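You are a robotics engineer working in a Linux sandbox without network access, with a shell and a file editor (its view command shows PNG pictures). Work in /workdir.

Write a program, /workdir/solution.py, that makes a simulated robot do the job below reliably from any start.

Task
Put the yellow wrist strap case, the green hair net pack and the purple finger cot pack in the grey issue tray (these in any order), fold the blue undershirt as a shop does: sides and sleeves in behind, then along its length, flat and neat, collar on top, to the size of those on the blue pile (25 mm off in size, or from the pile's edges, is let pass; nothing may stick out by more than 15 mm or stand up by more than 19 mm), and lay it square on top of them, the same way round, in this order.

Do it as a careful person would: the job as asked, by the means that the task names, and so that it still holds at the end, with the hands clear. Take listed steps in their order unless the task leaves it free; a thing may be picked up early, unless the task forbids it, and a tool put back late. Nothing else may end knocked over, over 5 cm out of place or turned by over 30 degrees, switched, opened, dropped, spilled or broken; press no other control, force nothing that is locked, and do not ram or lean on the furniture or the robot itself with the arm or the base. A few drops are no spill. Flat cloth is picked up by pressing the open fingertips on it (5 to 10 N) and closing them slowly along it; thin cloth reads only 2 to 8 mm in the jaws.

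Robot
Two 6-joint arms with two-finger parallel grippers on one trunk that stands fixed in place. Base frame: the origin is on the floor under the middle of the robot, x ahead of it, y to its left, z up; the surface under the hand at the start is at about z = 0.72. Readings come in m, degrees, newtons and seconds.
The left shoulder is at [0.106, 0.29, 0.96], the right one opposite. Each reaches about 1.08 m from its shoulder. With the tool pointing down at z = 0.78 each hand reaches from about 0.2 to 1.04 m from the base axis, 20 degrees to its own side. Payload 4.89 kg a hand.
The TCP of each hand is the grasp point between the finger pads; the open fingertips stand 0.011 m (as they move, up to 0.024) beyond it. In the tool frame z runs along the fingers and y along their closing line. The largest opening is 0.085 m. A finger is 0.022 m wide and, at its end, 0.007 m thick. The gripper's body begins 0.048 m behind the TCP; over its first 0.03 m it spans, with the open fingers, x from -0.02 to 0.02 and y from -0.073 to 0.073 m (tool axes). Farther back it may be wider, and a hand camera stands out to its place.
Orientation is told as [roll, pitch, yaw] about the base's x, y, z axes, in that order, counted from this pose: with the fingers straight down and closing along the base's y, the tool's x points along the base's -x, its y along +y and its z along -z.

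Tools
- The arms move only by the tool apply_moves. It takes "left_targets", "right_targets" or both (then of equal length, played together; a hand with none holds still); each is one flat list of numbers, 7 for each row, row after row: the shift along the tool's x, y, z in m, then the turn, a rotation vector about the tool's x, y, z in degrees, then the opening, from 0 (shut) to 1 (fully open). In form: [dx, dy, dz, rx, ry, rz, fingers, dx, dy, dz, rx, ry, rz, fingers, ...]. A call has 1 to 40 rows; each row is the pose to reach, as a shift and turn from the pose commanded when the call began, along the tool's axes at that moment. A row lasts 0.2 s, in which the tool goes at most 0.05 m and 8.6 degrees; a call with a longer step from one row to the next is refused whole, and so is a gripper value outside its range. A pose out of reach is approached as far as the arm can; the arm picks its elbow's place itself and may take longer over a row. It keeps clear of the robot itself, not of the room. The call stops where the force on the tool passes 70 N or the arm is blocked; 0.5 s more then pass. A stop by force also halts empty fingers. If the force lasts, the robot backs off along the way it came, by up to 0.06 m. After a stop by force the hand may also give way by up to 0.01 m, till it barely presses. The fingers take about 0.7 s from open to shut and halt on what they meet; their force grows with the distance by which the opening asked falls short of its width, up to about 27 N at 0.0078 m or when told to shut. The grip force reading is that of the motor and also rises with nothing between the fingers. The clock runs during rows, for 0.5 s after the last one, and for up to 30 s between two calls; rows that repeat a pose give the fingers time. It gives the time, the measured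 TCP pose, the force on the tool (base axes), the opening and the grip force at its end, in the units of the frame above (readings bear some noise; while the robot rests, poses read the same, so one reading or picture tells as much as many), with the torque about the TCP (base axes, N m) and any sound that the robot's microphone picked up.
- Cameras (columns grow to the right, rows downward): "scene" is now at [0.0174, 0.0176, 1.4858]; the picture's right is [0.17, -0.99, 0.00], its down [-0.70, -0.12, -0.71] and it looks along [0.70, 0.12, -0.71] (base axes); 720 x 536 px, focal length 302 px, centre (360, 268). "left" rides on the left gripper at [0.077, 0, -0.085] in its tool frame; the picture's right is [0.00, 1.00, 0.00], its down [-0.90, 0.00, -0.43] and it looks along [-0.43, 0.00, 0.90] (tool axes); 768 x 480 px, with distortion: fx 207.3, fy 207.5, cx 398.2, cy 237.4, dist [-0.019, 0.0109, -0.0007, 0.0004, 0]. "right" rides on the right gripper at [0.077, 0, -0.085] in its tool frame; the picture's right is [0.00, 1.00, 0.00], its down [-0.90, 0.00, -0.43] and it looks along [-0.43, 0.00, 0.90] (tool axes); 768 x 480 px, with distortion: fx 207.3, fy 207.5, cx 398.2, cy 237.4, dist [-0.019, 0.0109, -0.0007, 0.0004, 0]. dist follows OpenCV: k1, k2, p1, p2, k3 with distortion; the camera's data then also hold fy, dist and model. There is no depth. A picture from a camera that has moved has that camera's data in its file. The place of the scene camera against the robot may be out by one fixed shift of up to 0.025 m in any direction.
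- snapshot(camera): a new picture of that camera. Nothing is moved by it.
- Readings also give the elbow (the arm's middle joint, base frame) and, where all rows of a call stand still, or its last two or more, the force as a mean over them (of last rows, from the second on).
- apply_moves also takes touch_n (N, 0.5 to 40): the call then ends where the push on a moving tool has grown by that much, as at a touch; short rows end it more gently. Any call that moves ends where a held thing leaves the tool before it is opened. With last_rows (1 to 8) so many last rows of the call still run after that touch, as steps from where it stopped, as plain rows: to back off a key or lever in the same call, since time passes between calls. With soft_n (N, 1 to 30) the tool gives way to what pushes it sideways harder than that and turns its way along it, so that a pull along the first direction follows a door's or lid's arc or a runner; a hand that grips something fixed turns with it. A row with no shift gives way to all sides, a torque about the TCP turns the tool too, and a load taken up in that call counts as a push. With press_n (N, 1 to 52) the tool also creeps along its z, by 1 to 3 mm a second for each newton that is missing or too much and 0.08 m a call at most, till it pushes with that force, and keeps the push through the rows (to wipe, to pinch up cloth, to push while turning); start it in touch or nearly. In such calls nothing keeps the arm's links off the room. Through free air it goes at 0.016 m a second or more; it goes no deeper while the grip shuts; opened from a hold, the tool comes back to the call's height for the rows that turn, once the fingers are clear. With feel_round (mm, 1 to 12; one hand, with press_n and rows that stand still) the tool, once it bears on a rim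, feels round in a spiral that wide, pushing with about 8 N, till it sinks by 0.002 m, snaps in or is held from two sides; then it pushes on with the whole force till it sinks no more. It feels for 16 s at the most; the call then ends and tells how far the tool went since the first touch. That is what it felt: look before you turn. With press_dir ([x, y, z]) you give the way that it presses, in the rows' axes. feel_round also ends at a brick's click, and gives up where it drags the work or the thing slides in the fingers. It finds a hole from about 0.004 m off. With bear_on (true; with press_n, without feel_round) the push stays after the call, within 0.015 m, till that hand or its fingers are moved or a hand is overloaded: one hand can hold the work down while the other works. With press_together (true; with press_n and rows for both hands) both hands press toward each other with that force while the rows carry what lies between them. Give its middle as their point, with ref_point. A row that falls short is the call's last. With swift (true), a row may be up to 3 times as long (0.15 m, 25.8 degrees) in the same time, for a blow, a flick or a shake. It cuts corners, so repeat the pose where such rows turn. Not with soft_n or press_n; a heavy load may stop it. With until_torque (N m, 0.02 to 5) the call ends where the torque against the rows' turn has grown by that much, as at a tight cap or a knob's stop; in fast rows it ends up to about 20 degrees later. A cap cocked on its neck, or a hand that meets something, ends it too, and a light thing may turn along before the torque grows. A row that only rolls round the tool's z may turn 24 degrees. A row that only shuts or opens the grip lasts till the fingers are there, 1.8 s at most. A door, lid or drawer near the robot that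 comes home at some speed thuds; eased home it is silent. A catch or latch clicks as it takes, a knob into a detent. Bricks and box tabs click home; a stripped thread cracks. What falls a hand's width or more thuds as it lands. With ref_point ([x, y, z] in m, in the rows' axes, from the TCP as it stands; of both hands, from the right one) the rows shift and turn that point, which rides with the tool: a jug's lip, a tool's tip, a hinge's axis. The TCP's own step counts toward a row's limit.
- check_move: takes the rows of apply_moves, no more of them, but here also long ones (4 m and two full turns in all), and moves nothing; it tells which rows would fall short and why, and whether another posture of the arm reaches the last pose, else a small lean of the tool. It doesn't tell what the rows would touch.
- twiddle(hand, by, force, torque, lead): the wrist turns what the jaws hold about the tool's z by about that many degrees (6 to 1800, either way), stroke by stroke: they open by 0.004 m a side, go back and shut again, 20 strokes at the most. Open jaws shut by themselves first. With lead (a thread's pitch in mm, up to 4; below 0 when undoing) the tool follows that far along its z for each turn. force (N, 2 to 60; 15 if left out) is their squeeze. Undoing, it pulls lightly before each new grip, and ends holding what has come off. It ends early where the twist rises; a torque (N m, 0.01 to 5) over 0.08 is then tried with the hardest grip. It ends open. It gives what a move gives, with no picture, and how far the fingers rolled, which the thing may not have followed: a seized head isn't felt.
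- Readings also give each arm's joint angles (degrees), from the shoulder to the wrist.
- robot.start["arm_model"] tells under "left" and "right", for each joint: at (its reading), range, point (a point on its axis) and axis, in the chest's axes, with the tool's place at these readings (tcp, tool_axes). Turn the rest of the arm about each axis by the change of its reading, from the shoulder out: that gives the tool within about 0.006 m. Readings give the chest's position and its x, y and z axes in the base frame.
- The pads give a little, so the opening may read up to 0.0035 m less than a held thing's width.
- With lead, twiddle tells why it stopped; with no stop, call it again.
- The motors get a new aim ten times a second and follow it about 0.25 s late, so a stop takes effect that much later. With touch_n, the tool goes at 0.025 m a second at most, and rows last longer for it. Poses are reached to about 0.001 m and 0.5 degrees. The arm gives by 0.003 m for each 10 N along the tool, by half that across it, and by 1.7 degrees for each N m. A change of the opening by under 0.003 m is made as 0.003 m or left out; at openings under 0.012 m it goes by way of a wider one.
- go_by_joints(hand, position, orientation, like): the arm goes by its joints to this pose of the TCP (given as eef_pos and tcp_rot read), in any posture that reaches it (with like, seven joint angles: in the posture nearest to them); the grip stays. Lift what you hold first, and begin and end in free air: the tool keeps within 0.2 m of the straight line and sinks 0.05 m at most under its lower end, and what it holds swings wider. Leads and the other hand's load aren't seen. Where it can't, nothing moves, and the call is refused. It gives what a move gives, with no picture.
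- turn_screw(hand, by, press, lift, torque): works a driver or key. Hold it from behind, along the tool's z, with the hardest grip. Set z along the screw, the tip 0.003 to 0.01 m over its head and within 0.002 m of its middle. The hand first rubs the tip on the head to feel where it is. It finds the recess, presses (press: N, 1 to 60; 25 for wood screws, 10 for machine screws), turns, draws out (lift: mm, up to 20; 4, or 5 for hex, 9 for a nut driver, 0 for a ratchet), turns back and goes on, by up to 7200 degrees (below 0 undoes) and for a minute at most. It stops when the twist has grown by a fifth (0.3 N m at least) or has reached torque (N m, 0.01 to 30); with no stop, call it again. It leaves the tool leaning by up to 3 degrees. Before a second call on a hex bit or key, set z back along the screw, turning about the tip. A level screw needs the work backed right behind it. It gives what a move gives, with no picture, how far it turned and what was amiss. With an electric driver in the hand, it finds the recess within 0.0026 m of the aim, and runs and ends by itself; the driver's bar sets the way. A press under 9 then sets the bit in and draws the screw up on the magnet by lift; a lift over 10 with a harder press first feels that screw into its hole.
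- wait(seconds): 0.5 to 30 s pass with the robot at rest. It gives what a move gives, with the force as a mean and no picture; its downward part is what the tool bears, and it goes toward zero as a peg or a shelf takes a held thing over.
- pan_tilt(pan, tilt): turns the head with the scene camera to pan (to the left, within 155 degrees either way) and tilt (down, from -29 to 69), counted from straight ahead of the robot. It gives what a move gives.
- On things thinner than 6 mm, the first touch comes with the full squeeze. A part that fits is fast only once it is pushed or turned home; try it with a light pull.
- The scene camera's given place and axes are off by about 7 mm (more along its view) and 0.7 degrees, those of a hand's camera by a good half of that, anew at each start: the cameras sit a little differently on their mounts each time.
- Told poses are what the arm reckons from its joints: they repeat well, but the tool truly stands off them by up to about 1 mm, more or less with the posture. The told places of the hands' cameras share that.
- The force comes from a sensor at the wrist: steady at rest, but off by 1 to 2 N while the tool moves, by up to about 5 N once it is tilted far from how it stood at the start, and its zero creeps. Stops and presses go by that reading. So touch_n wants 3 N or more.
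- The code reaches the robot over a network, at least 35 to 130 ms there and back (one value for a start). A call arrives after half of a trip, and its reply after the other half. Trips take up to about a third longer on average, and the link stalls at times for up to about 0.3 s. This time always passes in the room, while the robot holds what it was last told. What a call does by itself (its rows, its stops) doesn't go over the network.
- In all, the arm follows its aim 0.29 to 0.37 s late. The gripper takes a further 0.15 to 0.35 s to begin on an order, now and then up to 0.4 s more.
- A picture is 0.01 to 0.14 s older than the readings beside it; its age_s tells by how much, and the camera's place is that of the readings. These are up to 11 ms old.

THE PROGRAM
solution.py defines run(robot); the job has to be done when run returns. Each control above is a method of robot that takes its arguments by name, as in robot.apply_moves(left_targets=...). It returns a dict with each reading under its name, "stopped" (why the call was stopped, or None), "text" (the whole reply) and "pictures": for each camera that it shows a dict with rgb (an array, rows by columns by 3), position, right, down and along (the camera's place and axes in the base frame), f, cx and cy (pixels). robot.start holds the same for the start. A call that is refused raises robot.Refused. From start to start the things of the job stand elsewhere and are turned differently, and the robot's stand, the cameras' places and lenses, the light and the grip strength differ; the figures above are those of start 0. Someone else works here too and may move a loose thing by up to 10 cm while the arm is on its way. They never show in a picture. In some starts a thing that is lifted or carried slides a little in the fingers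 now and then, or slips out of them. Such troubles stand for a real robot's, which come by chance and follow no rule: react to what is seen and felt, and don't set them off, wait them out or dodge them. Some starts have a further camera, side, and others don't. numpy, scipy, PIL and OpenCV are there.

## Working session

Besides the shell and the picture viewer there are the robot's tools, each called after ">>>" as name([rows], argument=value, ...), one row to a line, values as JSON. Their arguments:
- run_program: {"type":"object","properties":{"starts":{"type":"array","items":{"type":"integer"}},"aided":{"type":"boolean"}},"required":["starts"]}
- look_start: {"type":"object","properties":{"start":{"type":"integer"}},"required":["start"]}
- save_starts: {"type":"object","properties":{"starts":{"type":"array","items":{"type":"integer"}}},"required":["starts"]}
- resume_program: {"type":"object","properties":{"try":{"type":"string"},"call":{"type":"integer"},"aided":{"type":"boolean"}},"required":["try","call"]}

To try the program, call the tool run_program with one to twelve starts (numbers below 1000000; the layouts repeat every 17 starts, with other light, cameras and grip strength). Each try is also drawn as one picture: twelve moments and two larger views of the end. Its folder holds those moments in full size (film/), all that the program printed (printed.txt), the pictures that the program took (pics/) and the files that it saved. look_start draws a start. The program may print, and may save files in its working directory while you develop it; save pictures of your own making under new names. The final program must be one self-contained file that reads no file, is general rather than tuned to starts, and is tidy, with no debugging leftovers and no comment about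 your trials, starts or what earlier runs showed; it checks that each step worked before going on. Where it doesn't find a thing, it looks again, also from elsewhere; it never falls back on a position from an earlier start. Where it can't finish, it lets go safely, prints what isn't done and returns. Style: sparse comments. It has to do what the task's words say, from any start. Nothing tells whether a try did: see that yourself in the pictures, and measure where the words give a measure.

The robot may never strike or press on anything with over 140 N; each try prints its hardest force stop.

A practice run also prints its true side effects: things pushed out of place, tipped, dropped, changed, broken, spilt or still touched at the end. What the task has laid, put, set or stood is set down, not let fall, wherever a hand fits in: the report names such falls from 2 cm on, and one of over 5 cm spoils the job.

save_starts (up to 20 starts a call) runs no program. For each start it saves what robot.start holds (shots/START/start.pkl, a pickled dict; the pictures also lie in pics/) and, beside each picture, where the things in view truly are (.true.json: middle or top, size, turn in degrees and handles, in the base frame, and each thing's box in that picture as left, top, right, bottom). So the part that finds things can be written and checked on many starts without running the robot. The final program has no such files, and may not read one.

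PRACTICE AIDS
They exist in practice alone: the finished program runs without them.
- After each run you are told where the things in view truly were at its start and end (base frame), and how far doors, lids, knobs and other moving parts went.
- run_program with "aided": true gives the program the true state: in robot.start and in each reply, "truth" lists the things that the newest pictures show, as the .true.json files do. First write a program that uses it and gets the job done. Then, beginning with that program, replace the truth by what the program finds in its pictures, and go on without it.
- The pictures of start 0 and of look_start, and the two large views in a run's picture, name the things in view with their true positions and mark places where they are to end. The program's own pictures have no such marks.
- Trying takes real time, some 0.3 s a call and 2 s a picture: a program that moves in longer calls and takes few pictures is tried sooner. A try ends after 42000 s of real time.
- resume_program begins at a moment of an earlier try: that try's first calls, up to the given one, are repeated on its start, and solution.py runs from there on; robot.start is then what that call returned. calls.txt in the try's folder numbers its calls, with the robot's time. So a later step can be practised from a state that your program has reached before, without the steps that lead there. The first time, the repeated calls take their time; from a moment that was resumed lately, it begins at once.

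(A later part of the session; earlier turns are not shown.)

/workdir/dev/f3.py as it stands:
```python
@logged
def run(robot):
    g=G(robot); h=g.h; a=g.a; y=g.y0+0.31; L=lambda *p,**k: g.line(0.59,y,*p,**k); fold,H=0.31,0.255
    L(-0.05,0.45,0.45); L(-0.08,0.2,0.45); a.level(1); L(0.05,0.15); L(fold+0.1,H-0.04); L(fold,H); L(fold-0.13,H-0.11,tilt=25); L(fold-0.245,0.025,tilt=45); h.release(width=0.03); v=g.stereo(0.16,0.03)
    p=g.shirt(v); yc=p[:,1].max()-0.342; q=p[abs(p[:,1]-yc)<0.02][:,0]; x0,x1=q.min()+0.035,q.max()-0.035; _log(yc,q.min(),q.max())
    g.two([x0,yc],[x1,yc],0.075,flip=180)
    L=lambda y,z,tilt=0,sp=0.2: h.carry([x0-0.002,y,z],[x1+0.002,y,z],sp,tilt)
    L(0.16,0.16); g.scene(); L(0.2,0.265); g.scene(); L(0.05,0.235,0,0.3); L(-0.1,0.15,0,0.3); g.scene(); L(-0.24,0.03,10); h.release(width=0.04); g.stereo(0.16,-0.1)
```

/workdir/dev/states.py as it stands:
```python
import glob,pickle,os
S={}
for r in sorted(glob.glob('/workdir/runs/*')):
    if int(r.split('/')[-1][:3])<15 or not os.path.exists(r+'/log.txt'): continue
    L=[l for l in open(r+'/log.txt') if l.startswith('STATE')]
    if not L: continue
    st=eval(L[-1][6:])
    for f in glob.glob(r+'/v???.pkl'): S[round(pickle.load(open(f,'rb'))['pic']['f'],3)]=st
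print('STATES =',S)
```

View /workdir/v/a.png

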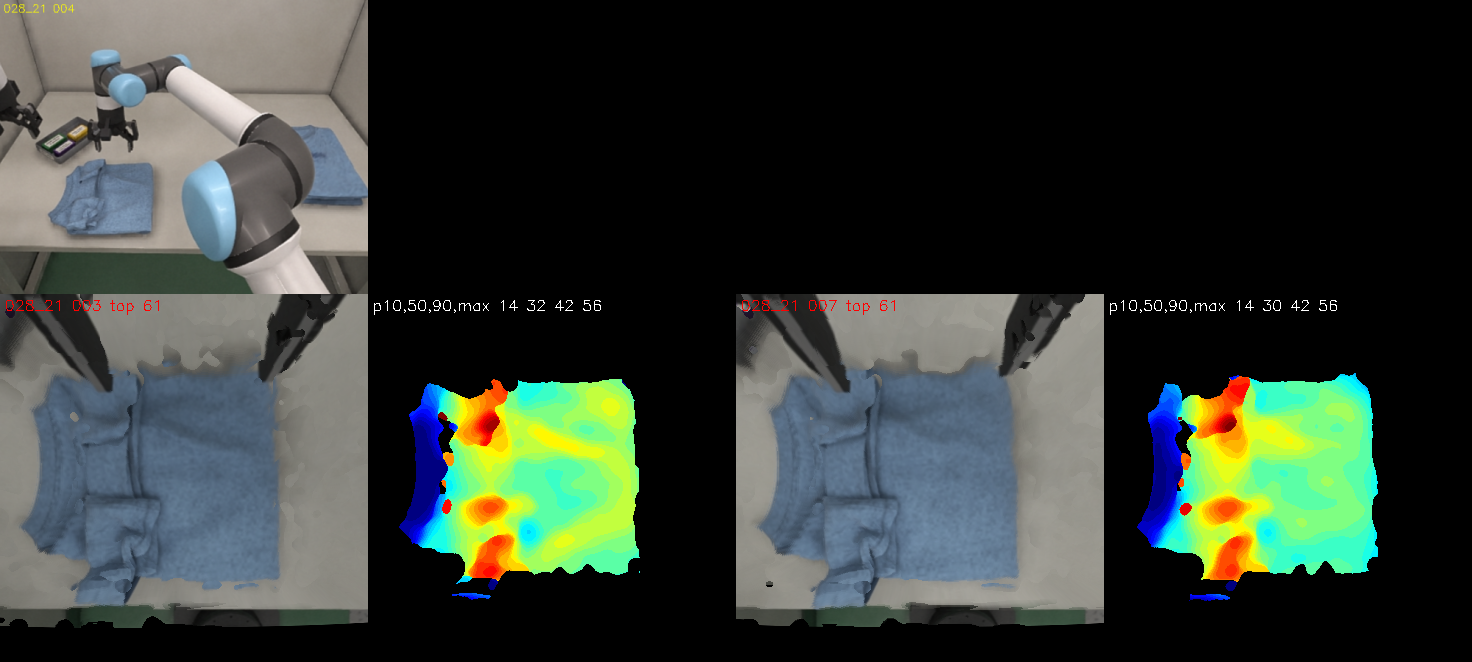

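```bash
cd /workdir && ls && ls parts dev && wc -l parts/*.py dev/g0.py dev/f3.py dev/f2.py && cat mk.sh && tail -5 runs/029_start21/calls.txt
```

```text
__pycache__
dev
mk.sh
parts
pics
runs
shots
solution.py
start0
v
dev:
base0.py
both.sh
cam.py
cloth.py
core_old.py
dry.py
e1.py
e2.py
e3.py
e4.py
e5.py
e6.py
e_common.py
f1.py
f2.py
f3.py
fake.py
fm.py
g0.py
jit.py
lib.py
load.py
load1.txt
load2.txt
mont.py
p1.py
p2.py
p3.py
pr.py
rv.py
sh.py
st.py
states.py
t1.py
two.sh
x1.py
x2.py
x3.py
x4.py
z.py

parts:
a_core.py
b_see.py
d_bench.py
dbg.py
e_cloth.py
  269 parts/a_core.py
  268 parts/b_see.py
  233 parts/d_bench.py
   55 parts/dbg.py
   96 parts/e_cloth.py
   73 dev/g0.py
    8 dev/f3.py
   37 dev/f2.py
 1039 total
(cat parts/?_*.py parts/dbg.py; python dev/states.py; for n in "$@"; do cat dev/$n.py; done) > solution.py; python -m py_compile solution.py
108 166.5 s snapshot
109 167.9 s apply_moves
110 168.0 s snapshot
111 169.1 s apply_moves
112 169.1 s snapshot
```

```bash
cd /workdir && cat parts/a_core.py
```

```text
import math

import cv2
import numpy as np
from scipy import ndimage, optimize
from scipy.spatial import cKDTree
from scipy.spatial.distance import cdist
from scipy.spatial.transform import Rotation

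HANDS = ("left", "right")
SIDE = {"left": 1, "right": -1}
OTHER = {"left": "right", "right": "left"}
UP = np.array([0.0, 0.0, 1.0])
SPAN = np.array([-1.0, 1.0])
TOOL_DOWN = np.diag([-1.0, 1.0, -1.0])
JAW = 0.085
TABLE_HEIGHT = 0.72
UPPER_ARM, FOREARM, WRIST_OFFSET, WRIST_LINK, TOOL_LINK = 0.425, 0.392, 0.134, 0.1, 0.242


class Trouble(Exception):
    pass


# ---------------------------------------------------------------- geometry

def norm(v):
    return float(np.linalg.norm(v))


def unit(v):
    return np.asarray(v, float) / max(norm(v), 1e-9)


def heading(v):
    return math.degrees(math.atan2(v[1], v[0]))


def direction(degrees):
    return np.array([math.cos(math.radians(degrees)), math.sin(math.radians(degrees))])


def across(v):
    return np.array([-v[1], v[0]])


def wrap(angle, period=360.0):
    return (angle + period / 2) % period - period / 2


def at(xy, z):
    return np.array([xy[0], xy[1], z], float)


def turn(axis, degrees):
    return Rotation.from_rotvec(unit(axis) * degrees, degrees=True).as_matrix()


def tool(yaw=0.0, lean=0.0):
    """Fingers down, then tipped by `lean` toward the heading `yaw`; the jaws close across it."""
    return turn(UP, yaw) @ turn([0, 1, 0], -lean) @ TOOL_DOWN


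def tip_drop(axes, width):
    """How far the lowest point of the fingers lies under the TCP."""
    reach = 0.0245 - 0.057 + math.sqrt(0.057 ** 2 - (width / 2 - 0.005) ** 2)
    return reach * -axes[2, 2] + 0.011 * abs(axes[2, 0]) + width / 2 * abs(axes[2, 1])


# ---------------------------------------------------------------- arms

class Pose:
    def __init__(self, p, axes, width):
        self.p, self.axes, self.width = np.array(p, float), axes, width

    def but(self, p=None, axes=None, width=None, by=0.0):
        return Pose(np.add(self.p if p is None else p, by),
                    self.axes if axes is None else axes,
                    self.width if width is None else width)

    def turn_to(self, other):
        return Rotation.from_matrix(self.axes.T @ other.axes).as_rotvec(degrees=True)

    def toward(self, other, f, spin):
        return Pose(self.p + (other.p - self.p) * f, self.axes @ turn(spin, norm(spin) * f),
                    self.width + (other.width - self.width) * f)


class Arms:
    """Queues rows for both hands, in the table's frame: x from its front edge, z from its top."""

    def __init__(self, robot):
        self.robot = robot
        self.reading = robot.start
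        self.queue = {h: [] for h in HANDS}
        self.wall = math.inf
        self.set_frame(UP * TABLE_HEIGHT, np.eye(3))

    def set_frame(self, origin, frame):
        self.origin, self.frame = origin, frame
        chest = np.array(self.reading["chest position"])
        self.base = {h: self.local(chest + [0.06, 0.42 * SIDE[h], 0.0]) for h in HANDS}
        self.sent = {h: self.measured(h) for h in HANDS}

    def local(self, point):
        return (np.asarray(point) - self.origin) @ self.frame

    def measured(self, hand):
        axes = Rotation.from_euler("xyz", self.reading[hand + "_tcp_rot"], degrees=True).as_matrix()
        return Pose(self.local(self.reading[hand + "_eef_pos"]), self.frame.T @ axes @ TOOL_DOWN,
                    min(self.width(hand), JAW))

    def width(self, hand):
        return self.reading[hand + "_gripper_width"]

    def force(self, hand):
        return self.reading[hand + "_wrist_force"] @ self.frame

    def pose(self, hand):
        return self.queue[hand][-1] if self.queue[hand] else self.sent[hand]

    def bearing(self, hand, xy):
        """Heading of the arm's plane when the hand stands over xy."""
        v = np.asarray(xy)[:2] - self.base[hand][:2]
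        return heading(v) + SIDE[hand] * math.degrees(math.asin(min(1.0, WRIST_OFFSET / norm(v))))

    def links(self, hand, p, axes):
        """The arm's joints from the shoulder to the TCP, or None if the pose is out of reach."""
        base, side, z = self.base[hand], SIDE[hand], axes[:, 2]
        wrist = p - TOOL_LINK * z
        if norm((wrist - base)[:2]) < 0.2:
            return None
        out = at(direction(self.bearing(hand, wrist)), 0)
        pitch = at(across(out), 0)
        if abs(z @ pitch) > 0.94:
            return None
        link = unit(np.cross(z, pitch))
        knuckle = wrist - WRIST_LINK * link
        r, h = (knuckle - base) @ out, knuckle[2] - base[2]
        cos = (r * r + h * h - UPPER_ARM ** 2 - FOREARM ** 2) / (2 * UPPER_ARM * FOREARM)
        if not -0.88 < cos < 0.975:
            return None
        bend = math.acos(cos)
        lift = math.atan2(r, h) - math.atan2(FOREARM * math.sin(bend), UPPER_ARM + FOREARM * cos)
        nod = math.degrees(lift + bend + math.atan2(link[2], link @ out))
        if not (-1.6 < lift < 1.9 and -60 < nod < 268 and axes[:, 0] @ link < 0.985):
            return None
        elbow = base + UPPER_ARM * (out * math.sin(lift) + UP * math.cos(lift))
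        inward = -side * WRIST_OFFSET * pitch
        return np.array([base, base + inward, elbow + inward, elbow, knuckle - inward, knuckle, wrist, p])

    def roll(self, hand, pose):
        z = pose.axes[:, 2]
        link = np.cross(z, at(direction(self.bearing(hand, pose.p - TOOL_LINK * z) + 90), 0))
        return heading([-pose.axes[:, 0] @ link, pose.axes[:, 1] @ link])

    def reaches(self, hand, pose):
        balls = self.balls(hand, pose)
        return balls is not None and self.wall_gap(balls) > 0.02

    def wall_gap(self, balls):
        generous = 0.02 * (np.arange(len(balls)) < 50)
        return self.wall - (balls[:, 1] + balls[:, 3] - generous).max()

    def balls(self, hand, pose):
        """The arm as a chain of balls (x, y, z, radius), or None if the pose is out of reach."""
        links = self.links(hand, pose.p, pose.axes)
        if links is None:
            return None
        base, shoulder, upper, elbow, fore, knuckle, wrist, _ = links
        beyond = lambda a, b: a + 0.028 * unit(a - b)
        on_tool = lambda *v: pose.p + pose.axes @ v
        half = 0.035 + pose.width / 5
        starts, ends, radii = map(np.array, zip(
            (base, beyond(shoulder, base), 0.06), (shoulder, upper, 0.058), (beyond(upper, elbow), elbow, 0.06),
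            (elbow, fore, 0.042), (beyond(fore, knuckle), knuckle, 0.042), (beyond(knuckle, wrist), wrist, 0.042),
            (on_tool(0, 0, -0.27), on_tool(0, 0, -0.1), 0.042),
            (on_tool(0.04, 0, -0.12), on_tool(0.08, 0, -0.095), 0.022),
            (on_tool(0, -half, -0.075), on_tool(0, half, -0.075), 0.024),
            (on_tool(0, 0, -0.05), on_tool(0, 0, 0.01), 0.015)))
        return np.c_[np.linspace(starts, ends, 10, axis=1).reshape(-1, 3), np.repeat(radii, 10)]

    def gap(self, poses):
        """Free space between the arms and to the wall; negative also if a pose is out of reach."""
        a, b = (self.balls(h, poses[h]) for h in HANDS)
        if a is None or b is None:
            return -1.0
        return min((cdist(a[:, :3], b[:, :3]) - a[:, 3:] - b[:, 3]).min(), self.wall_gap(a), self.wall_gap(b))

    def go(self, goals, speed=0.5, rows=1):
        """Queues straight moves that begin and end together."""
        if len(goals) > 1:
            self.level()
        spins = {}
        for hand, goal in goals.items():
            start = self.pose(hand)
            spins[hand] = start.turn_to(goal)
            if abs(self.roll(hand, goal) - self.roll(hand, start) - spins[hand][2]) > 180:
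                spins[hand] -= 360 * unit(spins[hand])
            rows = max(rows, math.ceil(norm(goal.p - start.p) / (0.2 * speed)),
                       math.ceil(norm(spins[hand]) / (8.4 if speed < 0.25 else 20)))
        for hand, goal in goals.items():
            start = self.pose(hand)
            self.queue[hand] += [start.toward(goal, (i + 1) / rows, spins[hand]) for i in range(rows)]

    def move(self, hand, p=None, axes=None, width=None, by=0.0, speed=0.5, rows=1):
        self.go({hand: self.pose(hand).but(p, axes, width, by)}, speed, rows)

    def clearance(self):
        """The least gap between the arms over the queued rows."""
        return min((self.gap({h: (self.queue[h][row:] + [self.pose(h)])[0] for h in HANDS})
                    for row in range(max(map(len, self.queue.values())))), default=1.0)

    def travel(self, goals, speed=0.6):
        """Queues a way through free air on which the arms keep apart."""
        self.level()
        before, best = self.queue, (-math.inf, None)
        singly = [{h: goal} for h, goal in goals.items()]
        upright = {}
        for hand, goal in goals.items():
            middle = (self.pose(hand).p + goal.p) / 2
            out = (middle - self.base[hand])[:2]
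            middle = at(self.base[hand][:2] + unit(out) * np.clip(norm(out), 0.5, 0.75), max(middle[2], 0.2))
            upright[hand] = Pose(middle, tool(self.bearing(hand, middle)), goal.width)
        for way in ([goals], singly, singly[::-1], [upright, goals], [upright] + singly, [upright] + singly[::-1]):
            self.queue = {h: list(rows) for h, rows in before.items()}
            for leg in way:
                self.go(leg, speed)
                self.level()
            best = max(best, (self.clearance(), self.queue), key=lambda b: b[0])
            if best[0] > min(0.03, self.gap(self.sent), self.gap({h: self.pose(h) for h in HANDS})) - 0.002:
                break
        self.queue = best[1]

    def level(self, extra=0):
        count = max(map(len, self.queue.values())) + extra
        for hand in HANDS:
            self.queue[hand] += [self.pose(hand)] * (count - len(self.queue[hand]))

    def play(self, **options):
        """Runs the queued rows; gives the reason if they were stopped."""
        hands = [h for h in HANDS if self.queue[h]]
        self.level()
        clearance, queue, self.queue = self.clearance(), self.queue, {h: [] for h in HANDS}
        if clearance < min(0.01, self.gap(self.sent) - 0.002):
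            raise Trouble("a move is out of reach or brings the arms too close together")
        for first in range(0, len(queue["left"]), 40):
            call, swift = dict(options), False
            for hand in hands:
                start, poses = self.sent[hand], queue[hand][first:first + 40]
                call[hand + "_targets"] = [
                    float(x) for q in poses
                    for x in (*(start.axes.T @ (q.p - start.p)), *start.turn_to(q), np.clip(q.width / JAW, 0, 1))]
                swift |= any(norm(b.p - a.p) > 0.0495 or norm(a.turn_to(b)) > 8.5
                             for a, b in zip([start] + poses, poses))
            if swift:
                call["swift"] = True
            self.reading = self.robot.apply_moves(**call)
            stopped = self.reading["stopped"]
            for hand in hands:
                aim, real = queue[hand][first:first + 40][-1], self.measured(hand)
                if norm(aim.turn_to(real)) > 4:
                    aim = real.but(width=aim.width)
                elif stopped or "press_n" in options or norm(aim.p - real.p) > 0.02:
                    aim = aim.but(real.p)
                self.sent[hand] = aim
            if stopped:
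                return stopped
        return None
```

```bash
cd /workdir && cat parts/e_cloth.py && cat parts/dbg.py
```

```text
# ---------------------------------------------------------------- handling cloth

PRESS, GIVE = 8.0, 0.0003


class Hands:
    """Pinches, carries and lets go of cloth. Points are those of the fingertips."""

    def __init__(self, bench):
        self.bench, self.arms = bench, bench.arms

    def tip(self, hand):
        pose = self.arms.pose(hand)
        return pose.p + 0.024 * pose.axes[:, 2]

    def eased(self, hand, tip, axes, width):
        """The pose with the fingertips there that leans the least from these axes."""
        outward = at(direction(self.arms.bearing(hand, tip)), 0)
        for lean in sorted(range(-48, 91, 3), key=abs):
            leaning = turn(np.cross(outward, UP), lean) @ axes
            pose = Pose(tip - 0.024 * leaning[:, 2], leaning, width)
            if all(self.arms.reaches(hand, pose.but(by=margin * outward)) for margin in SPAN * 0.012):
                return pose
        raise Trouble(f"the {hand} hand does not reach {np.round(tip, 2)}")

    def carrying(self, hand, tip, yaw, width=0.0, tilt=(0.0, 0.0)):
        """`tilt` tips the fingers that way by that many degrees."""
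        return self.eased(hand, tip, turn(at(-across(tilt), 0), norm(tilt)) @ tool(yaw), width)

    def yaw(self, hand):
        x, y, _ = self.arms.pose(hand).axes.T
        return heading([y[1] - x[0], -y[0] - x[1]])

    def carry(self, left, right, speed=0.24, tilt=0.0):
        """Queues a move of both hands, their jaws square to the line between them and tipped forward."""
        line = heading(np.subtract(right, left))
        self.arms.go({h: self.carrying(h, np.array(tip), self.yaw(h) + wrap(line - self.yaw(h), 90),
                                       tilt=tilt * direction(line + 90)) for h, tip in zip(HANDS, (left, right))}, speed)

    def touching(self, hand, xy, yaw, width, floor=0.0, tilt=0.0):
        for lean in (0, 10, -10, 20, -20, 30, -30, -40):
            axes = turn(at(direction(yaw), 0), tilt) @ tool(yaw, lean)
            pose = Pose(at(xy - 0.02 * axes[:2, 2], floor - 0.0005 + tip_drop(axes, width)), axes, width)
            if self.arms.reaches(hand, pose.but(by=-0.01 * UP)):
                return pose
        raise Trouble(f"the {hand} hand does not reach the cloth at {np.round(xy, 2)}")

    def astride(self, hand, edge, inward, yaw, depth, thickness, floor=0.0, gap=0.015):
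        """One fingertip on the cloth, `depth` inside its edge, the other one on the table outside."""
        tilt = math.degrees(thickness / (depth + gap)) * np.sign(direction(yaw + 90) @ inward)
        return self.touching(hand, edge + inward * (depth - gap) / 2, yaw, depth + gap, floor, tilt)

    def pinch(self, poses):
        """Presses the open fingertips on the cloth and shuts them; gives the hands that hold some."""
        arms = self.arms
        arms.travel({h: pose.but(by=0.08 * UP) for h, pose in poses.items()})
        arms.go({h: pose.but(by=0.008 * UP) for h, pose in poses.items()}, 0.16)
        arms.go(poses)
        for _ in range(5):
            arms.play()
            missing = {h: PRESS - arms.force(h)[2] for h in poses}
            if max(missing.values()) < 3:
                break
            arms.go({h: arms.pose(h).but(by=-GIVE * missing[h] * UP) for h in poses})
        pressed = {h: arms.pose(h).but(by=-GIVE * missing[h] * UP) for h in poses}
        for left in (0.8, 0.5, 0.0) if max(pose.width for pose in poses.values()) > 0.052 else (0.0,):
            for hand, pose in pressed.items():
                rise = tip_drop(pose.axes, pose.width * left) - tip_drop(pose.axes, pose.width)
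                arms.move(hand, pose.p + rise * UP, width=pose.width * left)
        arms.play()
        if max(map(arms.width, poses)) > 0.012:
            arms.go({h: arms.pose(h) for h in poses}, rows=3)
            arms.play()
        return [h for h in poses if self.holds(h)]

    def holds(self, hand):
        return self.arms.width(hand) > 0.0005

    def stretch(self, most):
        """Draws the hands apart till the cloth between them is taut; gives its length."""
        line = self.tip("left") - self.tip("right")
        self.arms.play()
        step = unit(line) * (most - norm(line)) / 2
        self.arms.go({h: self.arms.pose(h).but(by=step * SIDE[h]) for h in HANDS}, 0.2)
        self.arms.play(touch_n=3)
        return norm(self.tip("left") - self.tip("right"))

    def release(self, hands=HANDS, width=0.04):
        arms = self.arms
        arms.level()
        arms.go({h: arms.pose(h).but(width=width) for h in hands})
        axes = {h: arms.pose(h).axes for h in hands}
        arms.go({h: self.eased(h, self.tip(h) + 0.05 * UP - 0.04 * axes[h][:, 2], axes[h], width) for h in hands}, 0.2)
        arms.level()


import time as _time, pickle as _pickle, traceback as _tb
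def _log(*a): print(*a, file=open('log.txt', 'a'))
STRICT = True
class Spy:
    def __init__(s, robot):
        s.r = robot; s.start = robot.start; s.t0 = _time.time(); s.n = 0; s.shirt = None; s.things = {}; s.bench = None; s.Refused = robot.Refused; s.k = 0
        s.note(robot.start); print('wall', _time.strftime('%H:%M:%S'))
    def note(s, r):
        for t in r.get('truth') or []:
            s.things[t['name']] = t
            if t['name'] == 'blue undershirt': s.shirt = t
    def keys(s): return s.bench.arms.local(s.shirt['own_corners'] + [s.shirt['neck']])
    def state(s):
        b = s.bench; a = b.arms; bx = lambda q: q and [*map(float, q.xy), float(q.yaw), float(q.length), float(q.width), float(q.height)]
        return dict(origin=a.origin.tolist(), frame=a.frame.tolist(), left_end=b.left_end and float(b.left_end), tray=bx(b.tray), pile=bx(b.pile), shift={h: v.tolist() for h, v in b.shift.items()})
    def __getattr__(s, name):
        def call(**kw):
            l = getattr(s.r, name)(**kw); s.note(l); a = s.bench.arms; s.n += name != 'snapshot'
            head = f"#{s.n} [{_time.time()-s.t0:.0f}s t={l.get('time_s')}]"
            if name == 'snapshot':
                s.k += 1; p = dict(l['pictures'][kw['camera']]); cv2.imwrite(f'v{s.k:03d}.png', np.array(p.pop('rgb'))[..., ::-1])
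                _pickle.dump(dict(pic=p, name=kw['camera'], reading={k: v for k, v in a.reading.items() if k != 'pictures'}, truth=l.get('truth'), **s.state()), open(f'v{s.k:03d}.pkl', 'wb'))
                t = [t for t in l.get('truth') or [] if t['name'] == 'blue undershirt']
                _log(f'  snap v{s.k:03d}', kw['camera'], *([np.round(s.keys(), 3).tolist(), 'top', t[0]['top_z']] if t else []))
            else:
                hs = [h for h in HANDS if h + '_targets' in kw]
                _log(head, name if name != 'apply_moves' else len(kw[hs[0] + '_targets']) // 7, *[f'{k}={v}' for k, v in kw.items() if 'targets' not in k and k != 'swift'],
                      *[f"|{h[0]} {np.round(a.local(l[h+'_eef_pos']),3).tolist()} F{np.round(l[h+'_wrist_force'] @ a.frame, 1).tolist()} w{l[h+'_gripper_width']}".replace(', ', ',') for h in hs], ('STOP ' + l['stopped'][10:70]) if l['stopped'] else '')
            if STRICT and l.get('stopped') and 'touch_n' not in kw: raise RuntimeError(l['stopped'])
            return l
        return call
def restore(b, robot, d):
    b.robot, b.arms = robot, Arms(robot); a = b.arms; a.set_frame(np.array(d['origin']), np.array(d['frame'])); b.left_end = d['left_end']; a.wall = (d['left_end'] or 9) + 0.04
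    b.shift = {h: np.array(v) for h, v in d['shift'].items()}; b.tray, b.pile = [d[k] and Box(*d[k]) for k in ('tray', 'pile')]
    for h in HANDS:
        if a.width(h) < 0.02 and a.reading[h + '_finger_force'] > 2: a.sent[h].width = 0.0
    return b
def begin(robot, state=None):
    if robot.start['time_s'] > 1: state = STATES[round(robot.snapshot(camera='scene')['pictures']['scene']['f'], 3)]
    r = Spy(robot); r.bench = restore(Bench.__new__(Bench), r, state) if state else Bench(r); return r.bench
def logged(f):
    def run(robot):
        try: f(robot)
        except Exception: _log('FAIL', *[f'{q.name}:{q.lineno}' for q in _tb.extract_tb(__import__('sys').exc_info()[2])], _tb.format_exc().splitlines()[-1])
    return run
_play = Arms.play
def _spyplay(s, **kw):
    q = {h: list(s.queue[h]) or [s.sent[h]] for h in HANDS}
    try: return _play(s, **kw)
    except Trouble:
        n = max(map(len, q.values())); P = [{h: q[h][min(i, len(q[h]) - 1)] for h in HANDS} for i in range(n)]; G = [s.gap(p) for p in P]; i = int(np.argmin(G))
        _log('gaps', np.round(G, 2).tolist(), *[(h, np.round(p.p, 3), np.round(p.axes[:, 2], 2), s.links(h, p.p, p.axes) is not None, round(s.roll(h, p))) for h, p in P[i].items()]); raise
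Arms.play = _spyplay
```

```bash
cd /workdir && cat dev/g0.py && cat dev/f3.py && cat dev/f2.py
```

```text
class G:
    def __init__(s,robot,state=None):
        s.b=begin(robot,state); s.a=s.b.arms; s.r=s.b.robot; s.h=Hands(s.b)
    def prep(s):
        b=s.b; b.find_table(); b.find_pile(); Packs(b).stow(); s.a.play(); s.r.pan_tilt(pan=0,tilt=35); _log('STATE',s.r.state())
    def scene(s): s.a.play(); s.r.snapshot(camera='scene'); return s.r.keys()
    @property
    def y0(s): return s.b.pile.corners()[:,1].max()+0.04
    def inside(s,v,xy,d=0.018):
        m=opened(v.mask('blue'),2)&(np.linalg.norm(v.grid-xy[:2],axis=2)<0.06); u=unit(v.grid[m].mean(0)-xy[:2]); return xy[:2]+d*u,heading(u)
    def both_look(s,x=0.22,y=None):
        b,a=s.b,s.a; y=s.y0+0.32 if y is None else y
        v=b.look_at('right',[x,y-0.08],alone=True); s.r.snapshot(camera='scene'); return v,s.r.keys()
    def g1(s):
        b,a,h=s.b,s.a,s.h; v=b.look_at('right',[0.25,s.y0+0.15]); c=s.r.keys()
        xy,yaw=s.inside(v,c[3],0.008); a.travel({'right':b.resting('right')}); assert h.pinch({'left':h.touching('left',xy,yaw,0.035)})
        a.move('left',by=0.1*UP); a.go({'left':h.carrying('left',np.array([0.2,s.y0+0.14,0.76]),-60)}); a.level(2); c=s.scene(); L=0.76-c[:,2].min()
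        a.go({'left':h.carrying('left',np.array([0.2,s.y0+0.17,L]),-60)},0.3); a.go({'left':h.carrying('left',np.array([0.2,s.y0+0.64,L-0.4]),-90)},0.3)
        v=b.look_at('right',[0.2,s.y0+0.12],0.36); s.r.snapshot(camera='scene'); return v
    def g2(s,v):
        b,a,h=s.b,s.a,s.h; c=s.r.keys(); xy,yaw=s.inside(v,c[1]); assert h.pinch({'right':h.touching('right',xy,90,0.035)})
        y=s.y0+0.28; h.carry([0.12,y+0.3,0.52],[0.12,y-0.3,0.52],0.45); w=h.stretch(0.74)-0.015; _log('span',w); s.scene(); return w
    def comb(s,w,y,end,z=0.12,skew=0.0):
        h=s.h; d=math.sqrt(w*w-skew*skew)/2
        h.carry([-0.05,y+d,0.4],[-0.05,y-d,0.4+skew],0.45); h.carry([-0.08,y+d,0.08],[-0.08,y-d,0.08+skew],0.45); s.a.level(1)
        h.carry([0.05,y+d,0.05],[0.05+skew*0.9,y-d,0.05+skew*0.43]); h.carry([end,y+d,z],[end+skew*0.9,y-d,z+skew*0.43])
    def g3a(s):
        b,a,h=s.b,s.a,s.h; c=s.scene(); t=h.tip('left'); a.go({'left':h.carrying('left',t*[1,1,0]+[-0.02,-0.1,0.07],-90)},0.24); h.release(['left']); return b.look_at('left',[0.18,c[4][1]+0.05],0.36)
    def onedge(s,v,xy,d):
        m=blobs(opened(v.mask('blue'),1)&(np.linalg.norm(v.grid-xy[:2],axis=2)<0.08),10)[0]; p,t=v.outline(m); q=p[np.linalg.norm(p-xy[:2],axis=1).argmin()]; return s.inside(v,q,d)[0]
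    def g3(s,v):
        b,a,h=s.b,s.a,s.h; c=s.r.keys()
        A=c[2][:2]-c[4][:2]; u=direction(heading(A)-28); xy=s.onedge(v,c[4][:2]+0.11*u,0.017); _log('shoulder',xy,norm(A))
        assert h.pinch({'left':h.touching('left',xy,heading(h.tip('right')[:2]-xy),0.035)})
        y=s.y0+0.3; h.carry(h.tip('left')+[0.05,0.05,0.25],h.tip('right')*[1,1,0]+[-0.03,0,0.3],0.4); h.carry([0.12,y+0.24,0.5],[0.12,y-0.24,0.6],0.45); w=h.stretch(0.66)-0.01; _log('span',w); s.scene(); return w
    def line(s,w,y,x,z,speed=0.24,tilt=0): s.h.carry([x,y+w/2,z],[x,y-w/2,z],speed,tilt)
    def two(s,l,r,width=0.035,floor=0,flip=0):
        h=s.h; l,r=np.array(l),np.array(r); got=h.pinch({'left':h.touching('left',l,heading(r-l),width,floor),'right':h.touching('right',r,heading(l-r)+flip,width,floor)}); assert len(got)==2,got
    def g4(s,l,r):
        a,h=s.a,s.h; s.two(l,r); w=norm(np.subtract(l,r)); y=s.y0+0.3
        s.line(w,y,0.2,0.2,0.4); s.line(w,y,0.15,0.52,0.45); w=h.stretch(w+0.06)-0.01; _log('span',w); s.scene(); return w
    def zlay(s,w,fold=0.30,H=0.27):
        a,h=s.a,s.h; y=s.y0+0.3; L=lambda *p,**k: s.line(w,y,*p,**k)
        L(-0.05,0.45,0.45); L(-0.08,0.2,0.45); a.level(1); L(0.05,0.15); L(fold+0.1,H-0.04); s.scene(); L(fold,H); s.scene()
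        L(fold-0.14,H-0.12,tilt=25); s.scene(); L(fold-0.265,0.025,tilt=45); s.scene(); h.release(width=0.025); return s.both_look(0.18)
    def stereo(s,x,y,hand='right',z=0.0):
        for dx,dy in ((0.02,0.08),(0.02,-0.08),(0.0,0)): v=s.b.look_at(hand,[x+dx,y+dy],0.27+z,leans=(-8,0,10,20),alone=True)
        _log('STEREO',s.r.k,x,y,z); return v
    def press(s,xy,yaw,width=0.0,floor=0.0,hand='right'):
        p=s.h.touching(hand,xy,yaw,width,floor+0.002); a=s.a; a.travel({hand:p.but(by=0.055*UP)}); a.go({hand:p},0.2); a.level(1); a.go({hand:p.but(by=0.055*UP)})
    def flat(s,w,end=0.47):
        a,h=s.a,s.h; y=s.y0+0.3; L=lambda *p,**k: s.line(w,y,*p,**k)
        L(-0.05,0.4,0.45); L(-0.08,0.08,0.45); a.level(1); L(0.05,0.05); L(end-0.05,0.07); s.line(w-0.025,y,end,0.05,tilt=-20); s.scene(); h.release(width=0.03); return s.both_look(0.26)
    def g5(s,v):
        a,h=s.a,s.h; c=s.r.keys(); m=blobs(opened(v.mask('blue'),2)&(s.b.pile.outside(v.grid)>0.012),100)[0]; p,_=v.outline(m)
        S=s.inside(v,p[(p@direction(175)).argmax()],0.03)[0]; Hc=s.inside(v,p[(p@direction(235)).argmax()],0.025)[0]
        far=lambda y: p[abs(p[:,1]-y)<0.02][:,0].max()-0.004; xs=np.array([far(S[1]),far(Hc[1]+0.05)])-0.26; P=np.array([S,Hc]); d=xs-P[:,0]; _log('g5',P,xs,d)
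        s.two(S,Hc); M=lambda f,zf,z0,tilt,dx=0: h.carry(*[[0.035+dx+f*d[i],P[i,1],z0+zf*d[i]] for i in (0,1)],0.2,tilt)
        h.carry(at(S,0.025)-[0.02,0,0],at(Hc,0.025)-[0.02,0,0],0.2,20); M(-1,0,0.025,20); s.scene(); M(-0.5,0.6,0.02,10); M(0.1,0.85,0.01,0); s.scene(); M(0.6,0.45,0.02,-20); M(1,0,0.035,-40,-0.02); s.scene(); h.release(width=0.03); return s.both_look(0.18)
    def shirt(s,v):
        m=blobs(opened(v.mask('blue'),2)&(s.b.pile.outside(v.grid)>0.015)&(v.grid[...,0]>-0.06),100)[0]; return v.outline(m)[0]
    def g5(s,v):
        a,h=s.a,s.h; p=s.shirt(v); X=np.array([1.,0])
        iS=(p@direction(175)).argmax(); q=p[(abs(np.linalg.norm(p-p[iS],axis=1)-0.035)<0.003)]; S=q[q[:,1].argmax()]; nS=direction(-45)
        iH=(p@direction(235)).argmax(); q=p[(abs(np.linalg.norm(p-p[iH],axis=1)-0.025)<0.003)]; Hc=q[q[:,1].argmax()]
        assert len(h.pinch({'left':h.astride('left',S,nS,45,0.03,0.002,gap=0.012),'right':h.astride('right',Hc,X,90,0.03,0.002,gap=0.012)}))==2
        S,Hc=h.tip('left')[:2],h.tip('right')[:2]
        far=lambda y: p[abs(p[:,1]-y)<0.02][:,0].max()-0.004; xs=np.array([far(S[1]),far(Hc[1]+0.05)])-0.275; P=np.array([S,Hc]); d=xs-P[:,0]; _log('g5',P,xs,d)
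        M=lambda f,zf,z0,tilt,dx=0: h.carry(*[[0.03+dx+f*d[i],P[i,1],z0+zf*d[i]] for i in (0,1)],0.2,tilt)
        h.carry(at(S,0.02)-[0.02,0,0],at(Hc,0.02)-[0.02,0,0],0.2,20); M(-1,0,0.02,20); M(-0.5,0.6,0.02,10); M(0.1,0.85,0.01,0); s.scene(); M(0.65,0.55,0.02,-20); M(1,0,0.025,-40,-0.005); s.scene(); h.release(width=0.03); return s.both_look(0.18)
    def press(s,xy,yaw,width=0.0,floor=0.0,hand='right'):
        p=s.h.touching(hand,np.array(xy),yaw,width,floor+0.003); a=s.a; a.travel({hand:p.but(by=0.07*UP)},0.24); a.level(1); a.go({hand:p},0.15); a.play(); a.go({hand:p.but(by=0.07*UP)},0.2); a.level(1)
@logged
def run(robot):
    g=G(robot); h=g.h; a=g.a; y=g.y0+0.31; L=lambda *p,**k: g.line(0.59,y,*p,**k); fold,H=0.31,0.255
    L(-0.05,0.45,0.45); L(-0.08,0.2,0.45); a.level(1); L(0.05,0.15); L(fold+0.1,H-0.04); L(fold,H); L(fold-0.13,H-0.11,tilt=25); L(fold-0.245,0.025,tilt=45); h.release(width=0.03); v=g.stereo(0.16,0.03)
    p=g.shirt(v); yc=p[:,1].max()-0.342; q=p[abs(p[:,1]-yc)<0.02][:,0]; x0,x1=q.min()+0.035,q.max()-0.035; _log(yc,q.min(),q.max())
    g.two([x0,yc],[x1,yc],0.075,flip=180)
    L=lambda y,z,tilt=0,sp=0.2: h.carry([x0-0.002,y,z],[x1+0.002,y,z],sp,tilt)
    L(0.16,0.16); g.scene(); L(0.2,0.265); g.scene(); L(0.05,0.235,0,0.3); L(-0.1,0.15,0,0.3); g.scene(); L(-0.24,0.03,10); h.release(width=0.04); g.stereo(0.16,-0.1)

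class G:
    def __init__(s,robot,state=None):
        s.b=begin(robot,state); s.a=s.b.arms; s.r=s.b.robot; s.h=Hands(s.b)
    def prep(s):
        b=s.b; b.find_table(); b.find_pile(); Packs(b).stow(); s.a.play(); s.r.pan_tilt(pan=0,tilt=35); _log('STATE',s.r.state())
    def scene(s): s.a.play(); s.r.snapshot(camera='scene'); return s.r.keys()
    @property
    def y0(s): return s.b.pile.corners()[:,1].max()+0.04
    def inside(s,v,xy,d=0.018):
        m=opened(v.mask('blue'),2)&(np.linalg.norm(v.grid-xy[:2],axis=2)<0.06); u=unit(v.grid[m].mean(0)-xy[:2]); return xy[:2]+d*u,heading(u)
    def both_look(s,x=0.22,y=None):
        b,a=s.b,s.a; y=s.y0+0.32 if y is None else y
        a.travel({'left':b.resting('left')}); a.queue['right']=a.queue['right'][:]; v=b.look_at('right',[x,y-0.08]); s.r.snapshot(camera='scene'); return v,s.r.keys()
    def g1(s):
        b,a,h=s.b,s.a,s.h; v=b.look_at('right',[0.25,s.y0+0.15]); c=s.r.keys()
        xy,yaw=s.inside(v,c[3],0.008); a.travel({'right':b.resting('right')}); assert h.pinch({'left':h.touching('left',xy,yaw,0.035)})
        a.move('left',by=0.1*UP); a.go({'left':h.carrying('left',np.array([0.2,s.y0+0.14,0.76]),-60)}); a.level(2); c=s.scene(); L=0.76-c[:,2].min()
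        a.go({'left':h.carrying('left',np.array([0.2,s.y0+0.17,L]),-60)},0.3); a.go({'left':h.carrying('left',np.array([0.2,s.y0+0.64,L-0.4]),-90)},0.3)
        v=b.look_at('right',[0.2,s.y0+0.12],0.36); s.r.snapshot(camera='scene'); return v
    def g2(s,v):
        b,a,h=s.b,s.a,s.h; c=s.r.keys(); xy,yaw=s.inside(v,c[1]); assert h.pinch({'right':h.touching('right',xy,90,0.035)})
        y=s.y0+0.28; h.carry([0.12,y+0.3,0.52],[0.12,y-0.3,0.52],0.45); w=h.stretch(0.74)-0.015; _log('span',w); s.scene(); return w
    def comb(s,w,y,end,z=0.12,skew=0.0):
        h=s.h; d=math.sqrt(w*w-skew*skew)/2
        h.carry([-0.05,y+d,0.4],[-0.05,y-d,0.4+skew],0.45); h.carry([-0.08,y+d,0.08],[-0.08,y-d,0.08+skew],0.45); s.a.level(1)
        h.carry([0.05,y+d,0.05],[0.05+skew*0.9,y-d,0.05+skew*0.43]); h.carry([end,y+d,z],[end+skew*0.9,y-d,z+skew*0.43])
    def g3(s):
        b,a,h=s.b,s.a,s.h; c=s.scene(); t=h.tip('left'); a.go({'left':h.carrying('left',t*[1,1,0]+[-0.02,-0.1,0.07],-90)},0.24); h.release(['left']); v=b.look_at('left',[0.18,c[4][1]+0.05],0.36); c=s.r.keys()
        A=c[2][:2]-c[4][:2]; u=direction(heading(A)-28); xy=c[4][:2]+0.11*u+0.008*across(u); _log('shoulder',xy,norm(A))
        assert h.pinch({'left':h.touching('left',xy,heading(h.tip('right')[:2]-xy),0.035)})
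        y=s.y0+0.3; h.carry(h.tip('left')+[0.05,0.05,0.25],h.tip('right')*[1,1,0]+[-0.03,0,0.3],0.4); h.carry([0.12,y+0.27,0.5],[0.12,y-0.27,0.6],0.45); w=h.stretch(0.66)-0.01; _log('span',w); s.scene(); return w
@logged
def run(robot):
    g=G(robot); g.prep(); h=g.h
    w=g.g2(g.g1()); g.comb(w,g.y0+0.28,0.44,0.16); w=g.g3(); g.comb(w,g.y0+0.3,0.36,0.07,0.11); g.scene()
    h.carry(h.tip('left')*[1,1,0]+[0,-0.005,0.045],h.tip('right')*[1,1,0]+[0,0.005,0.03]); h.release(); g.both_look()
```

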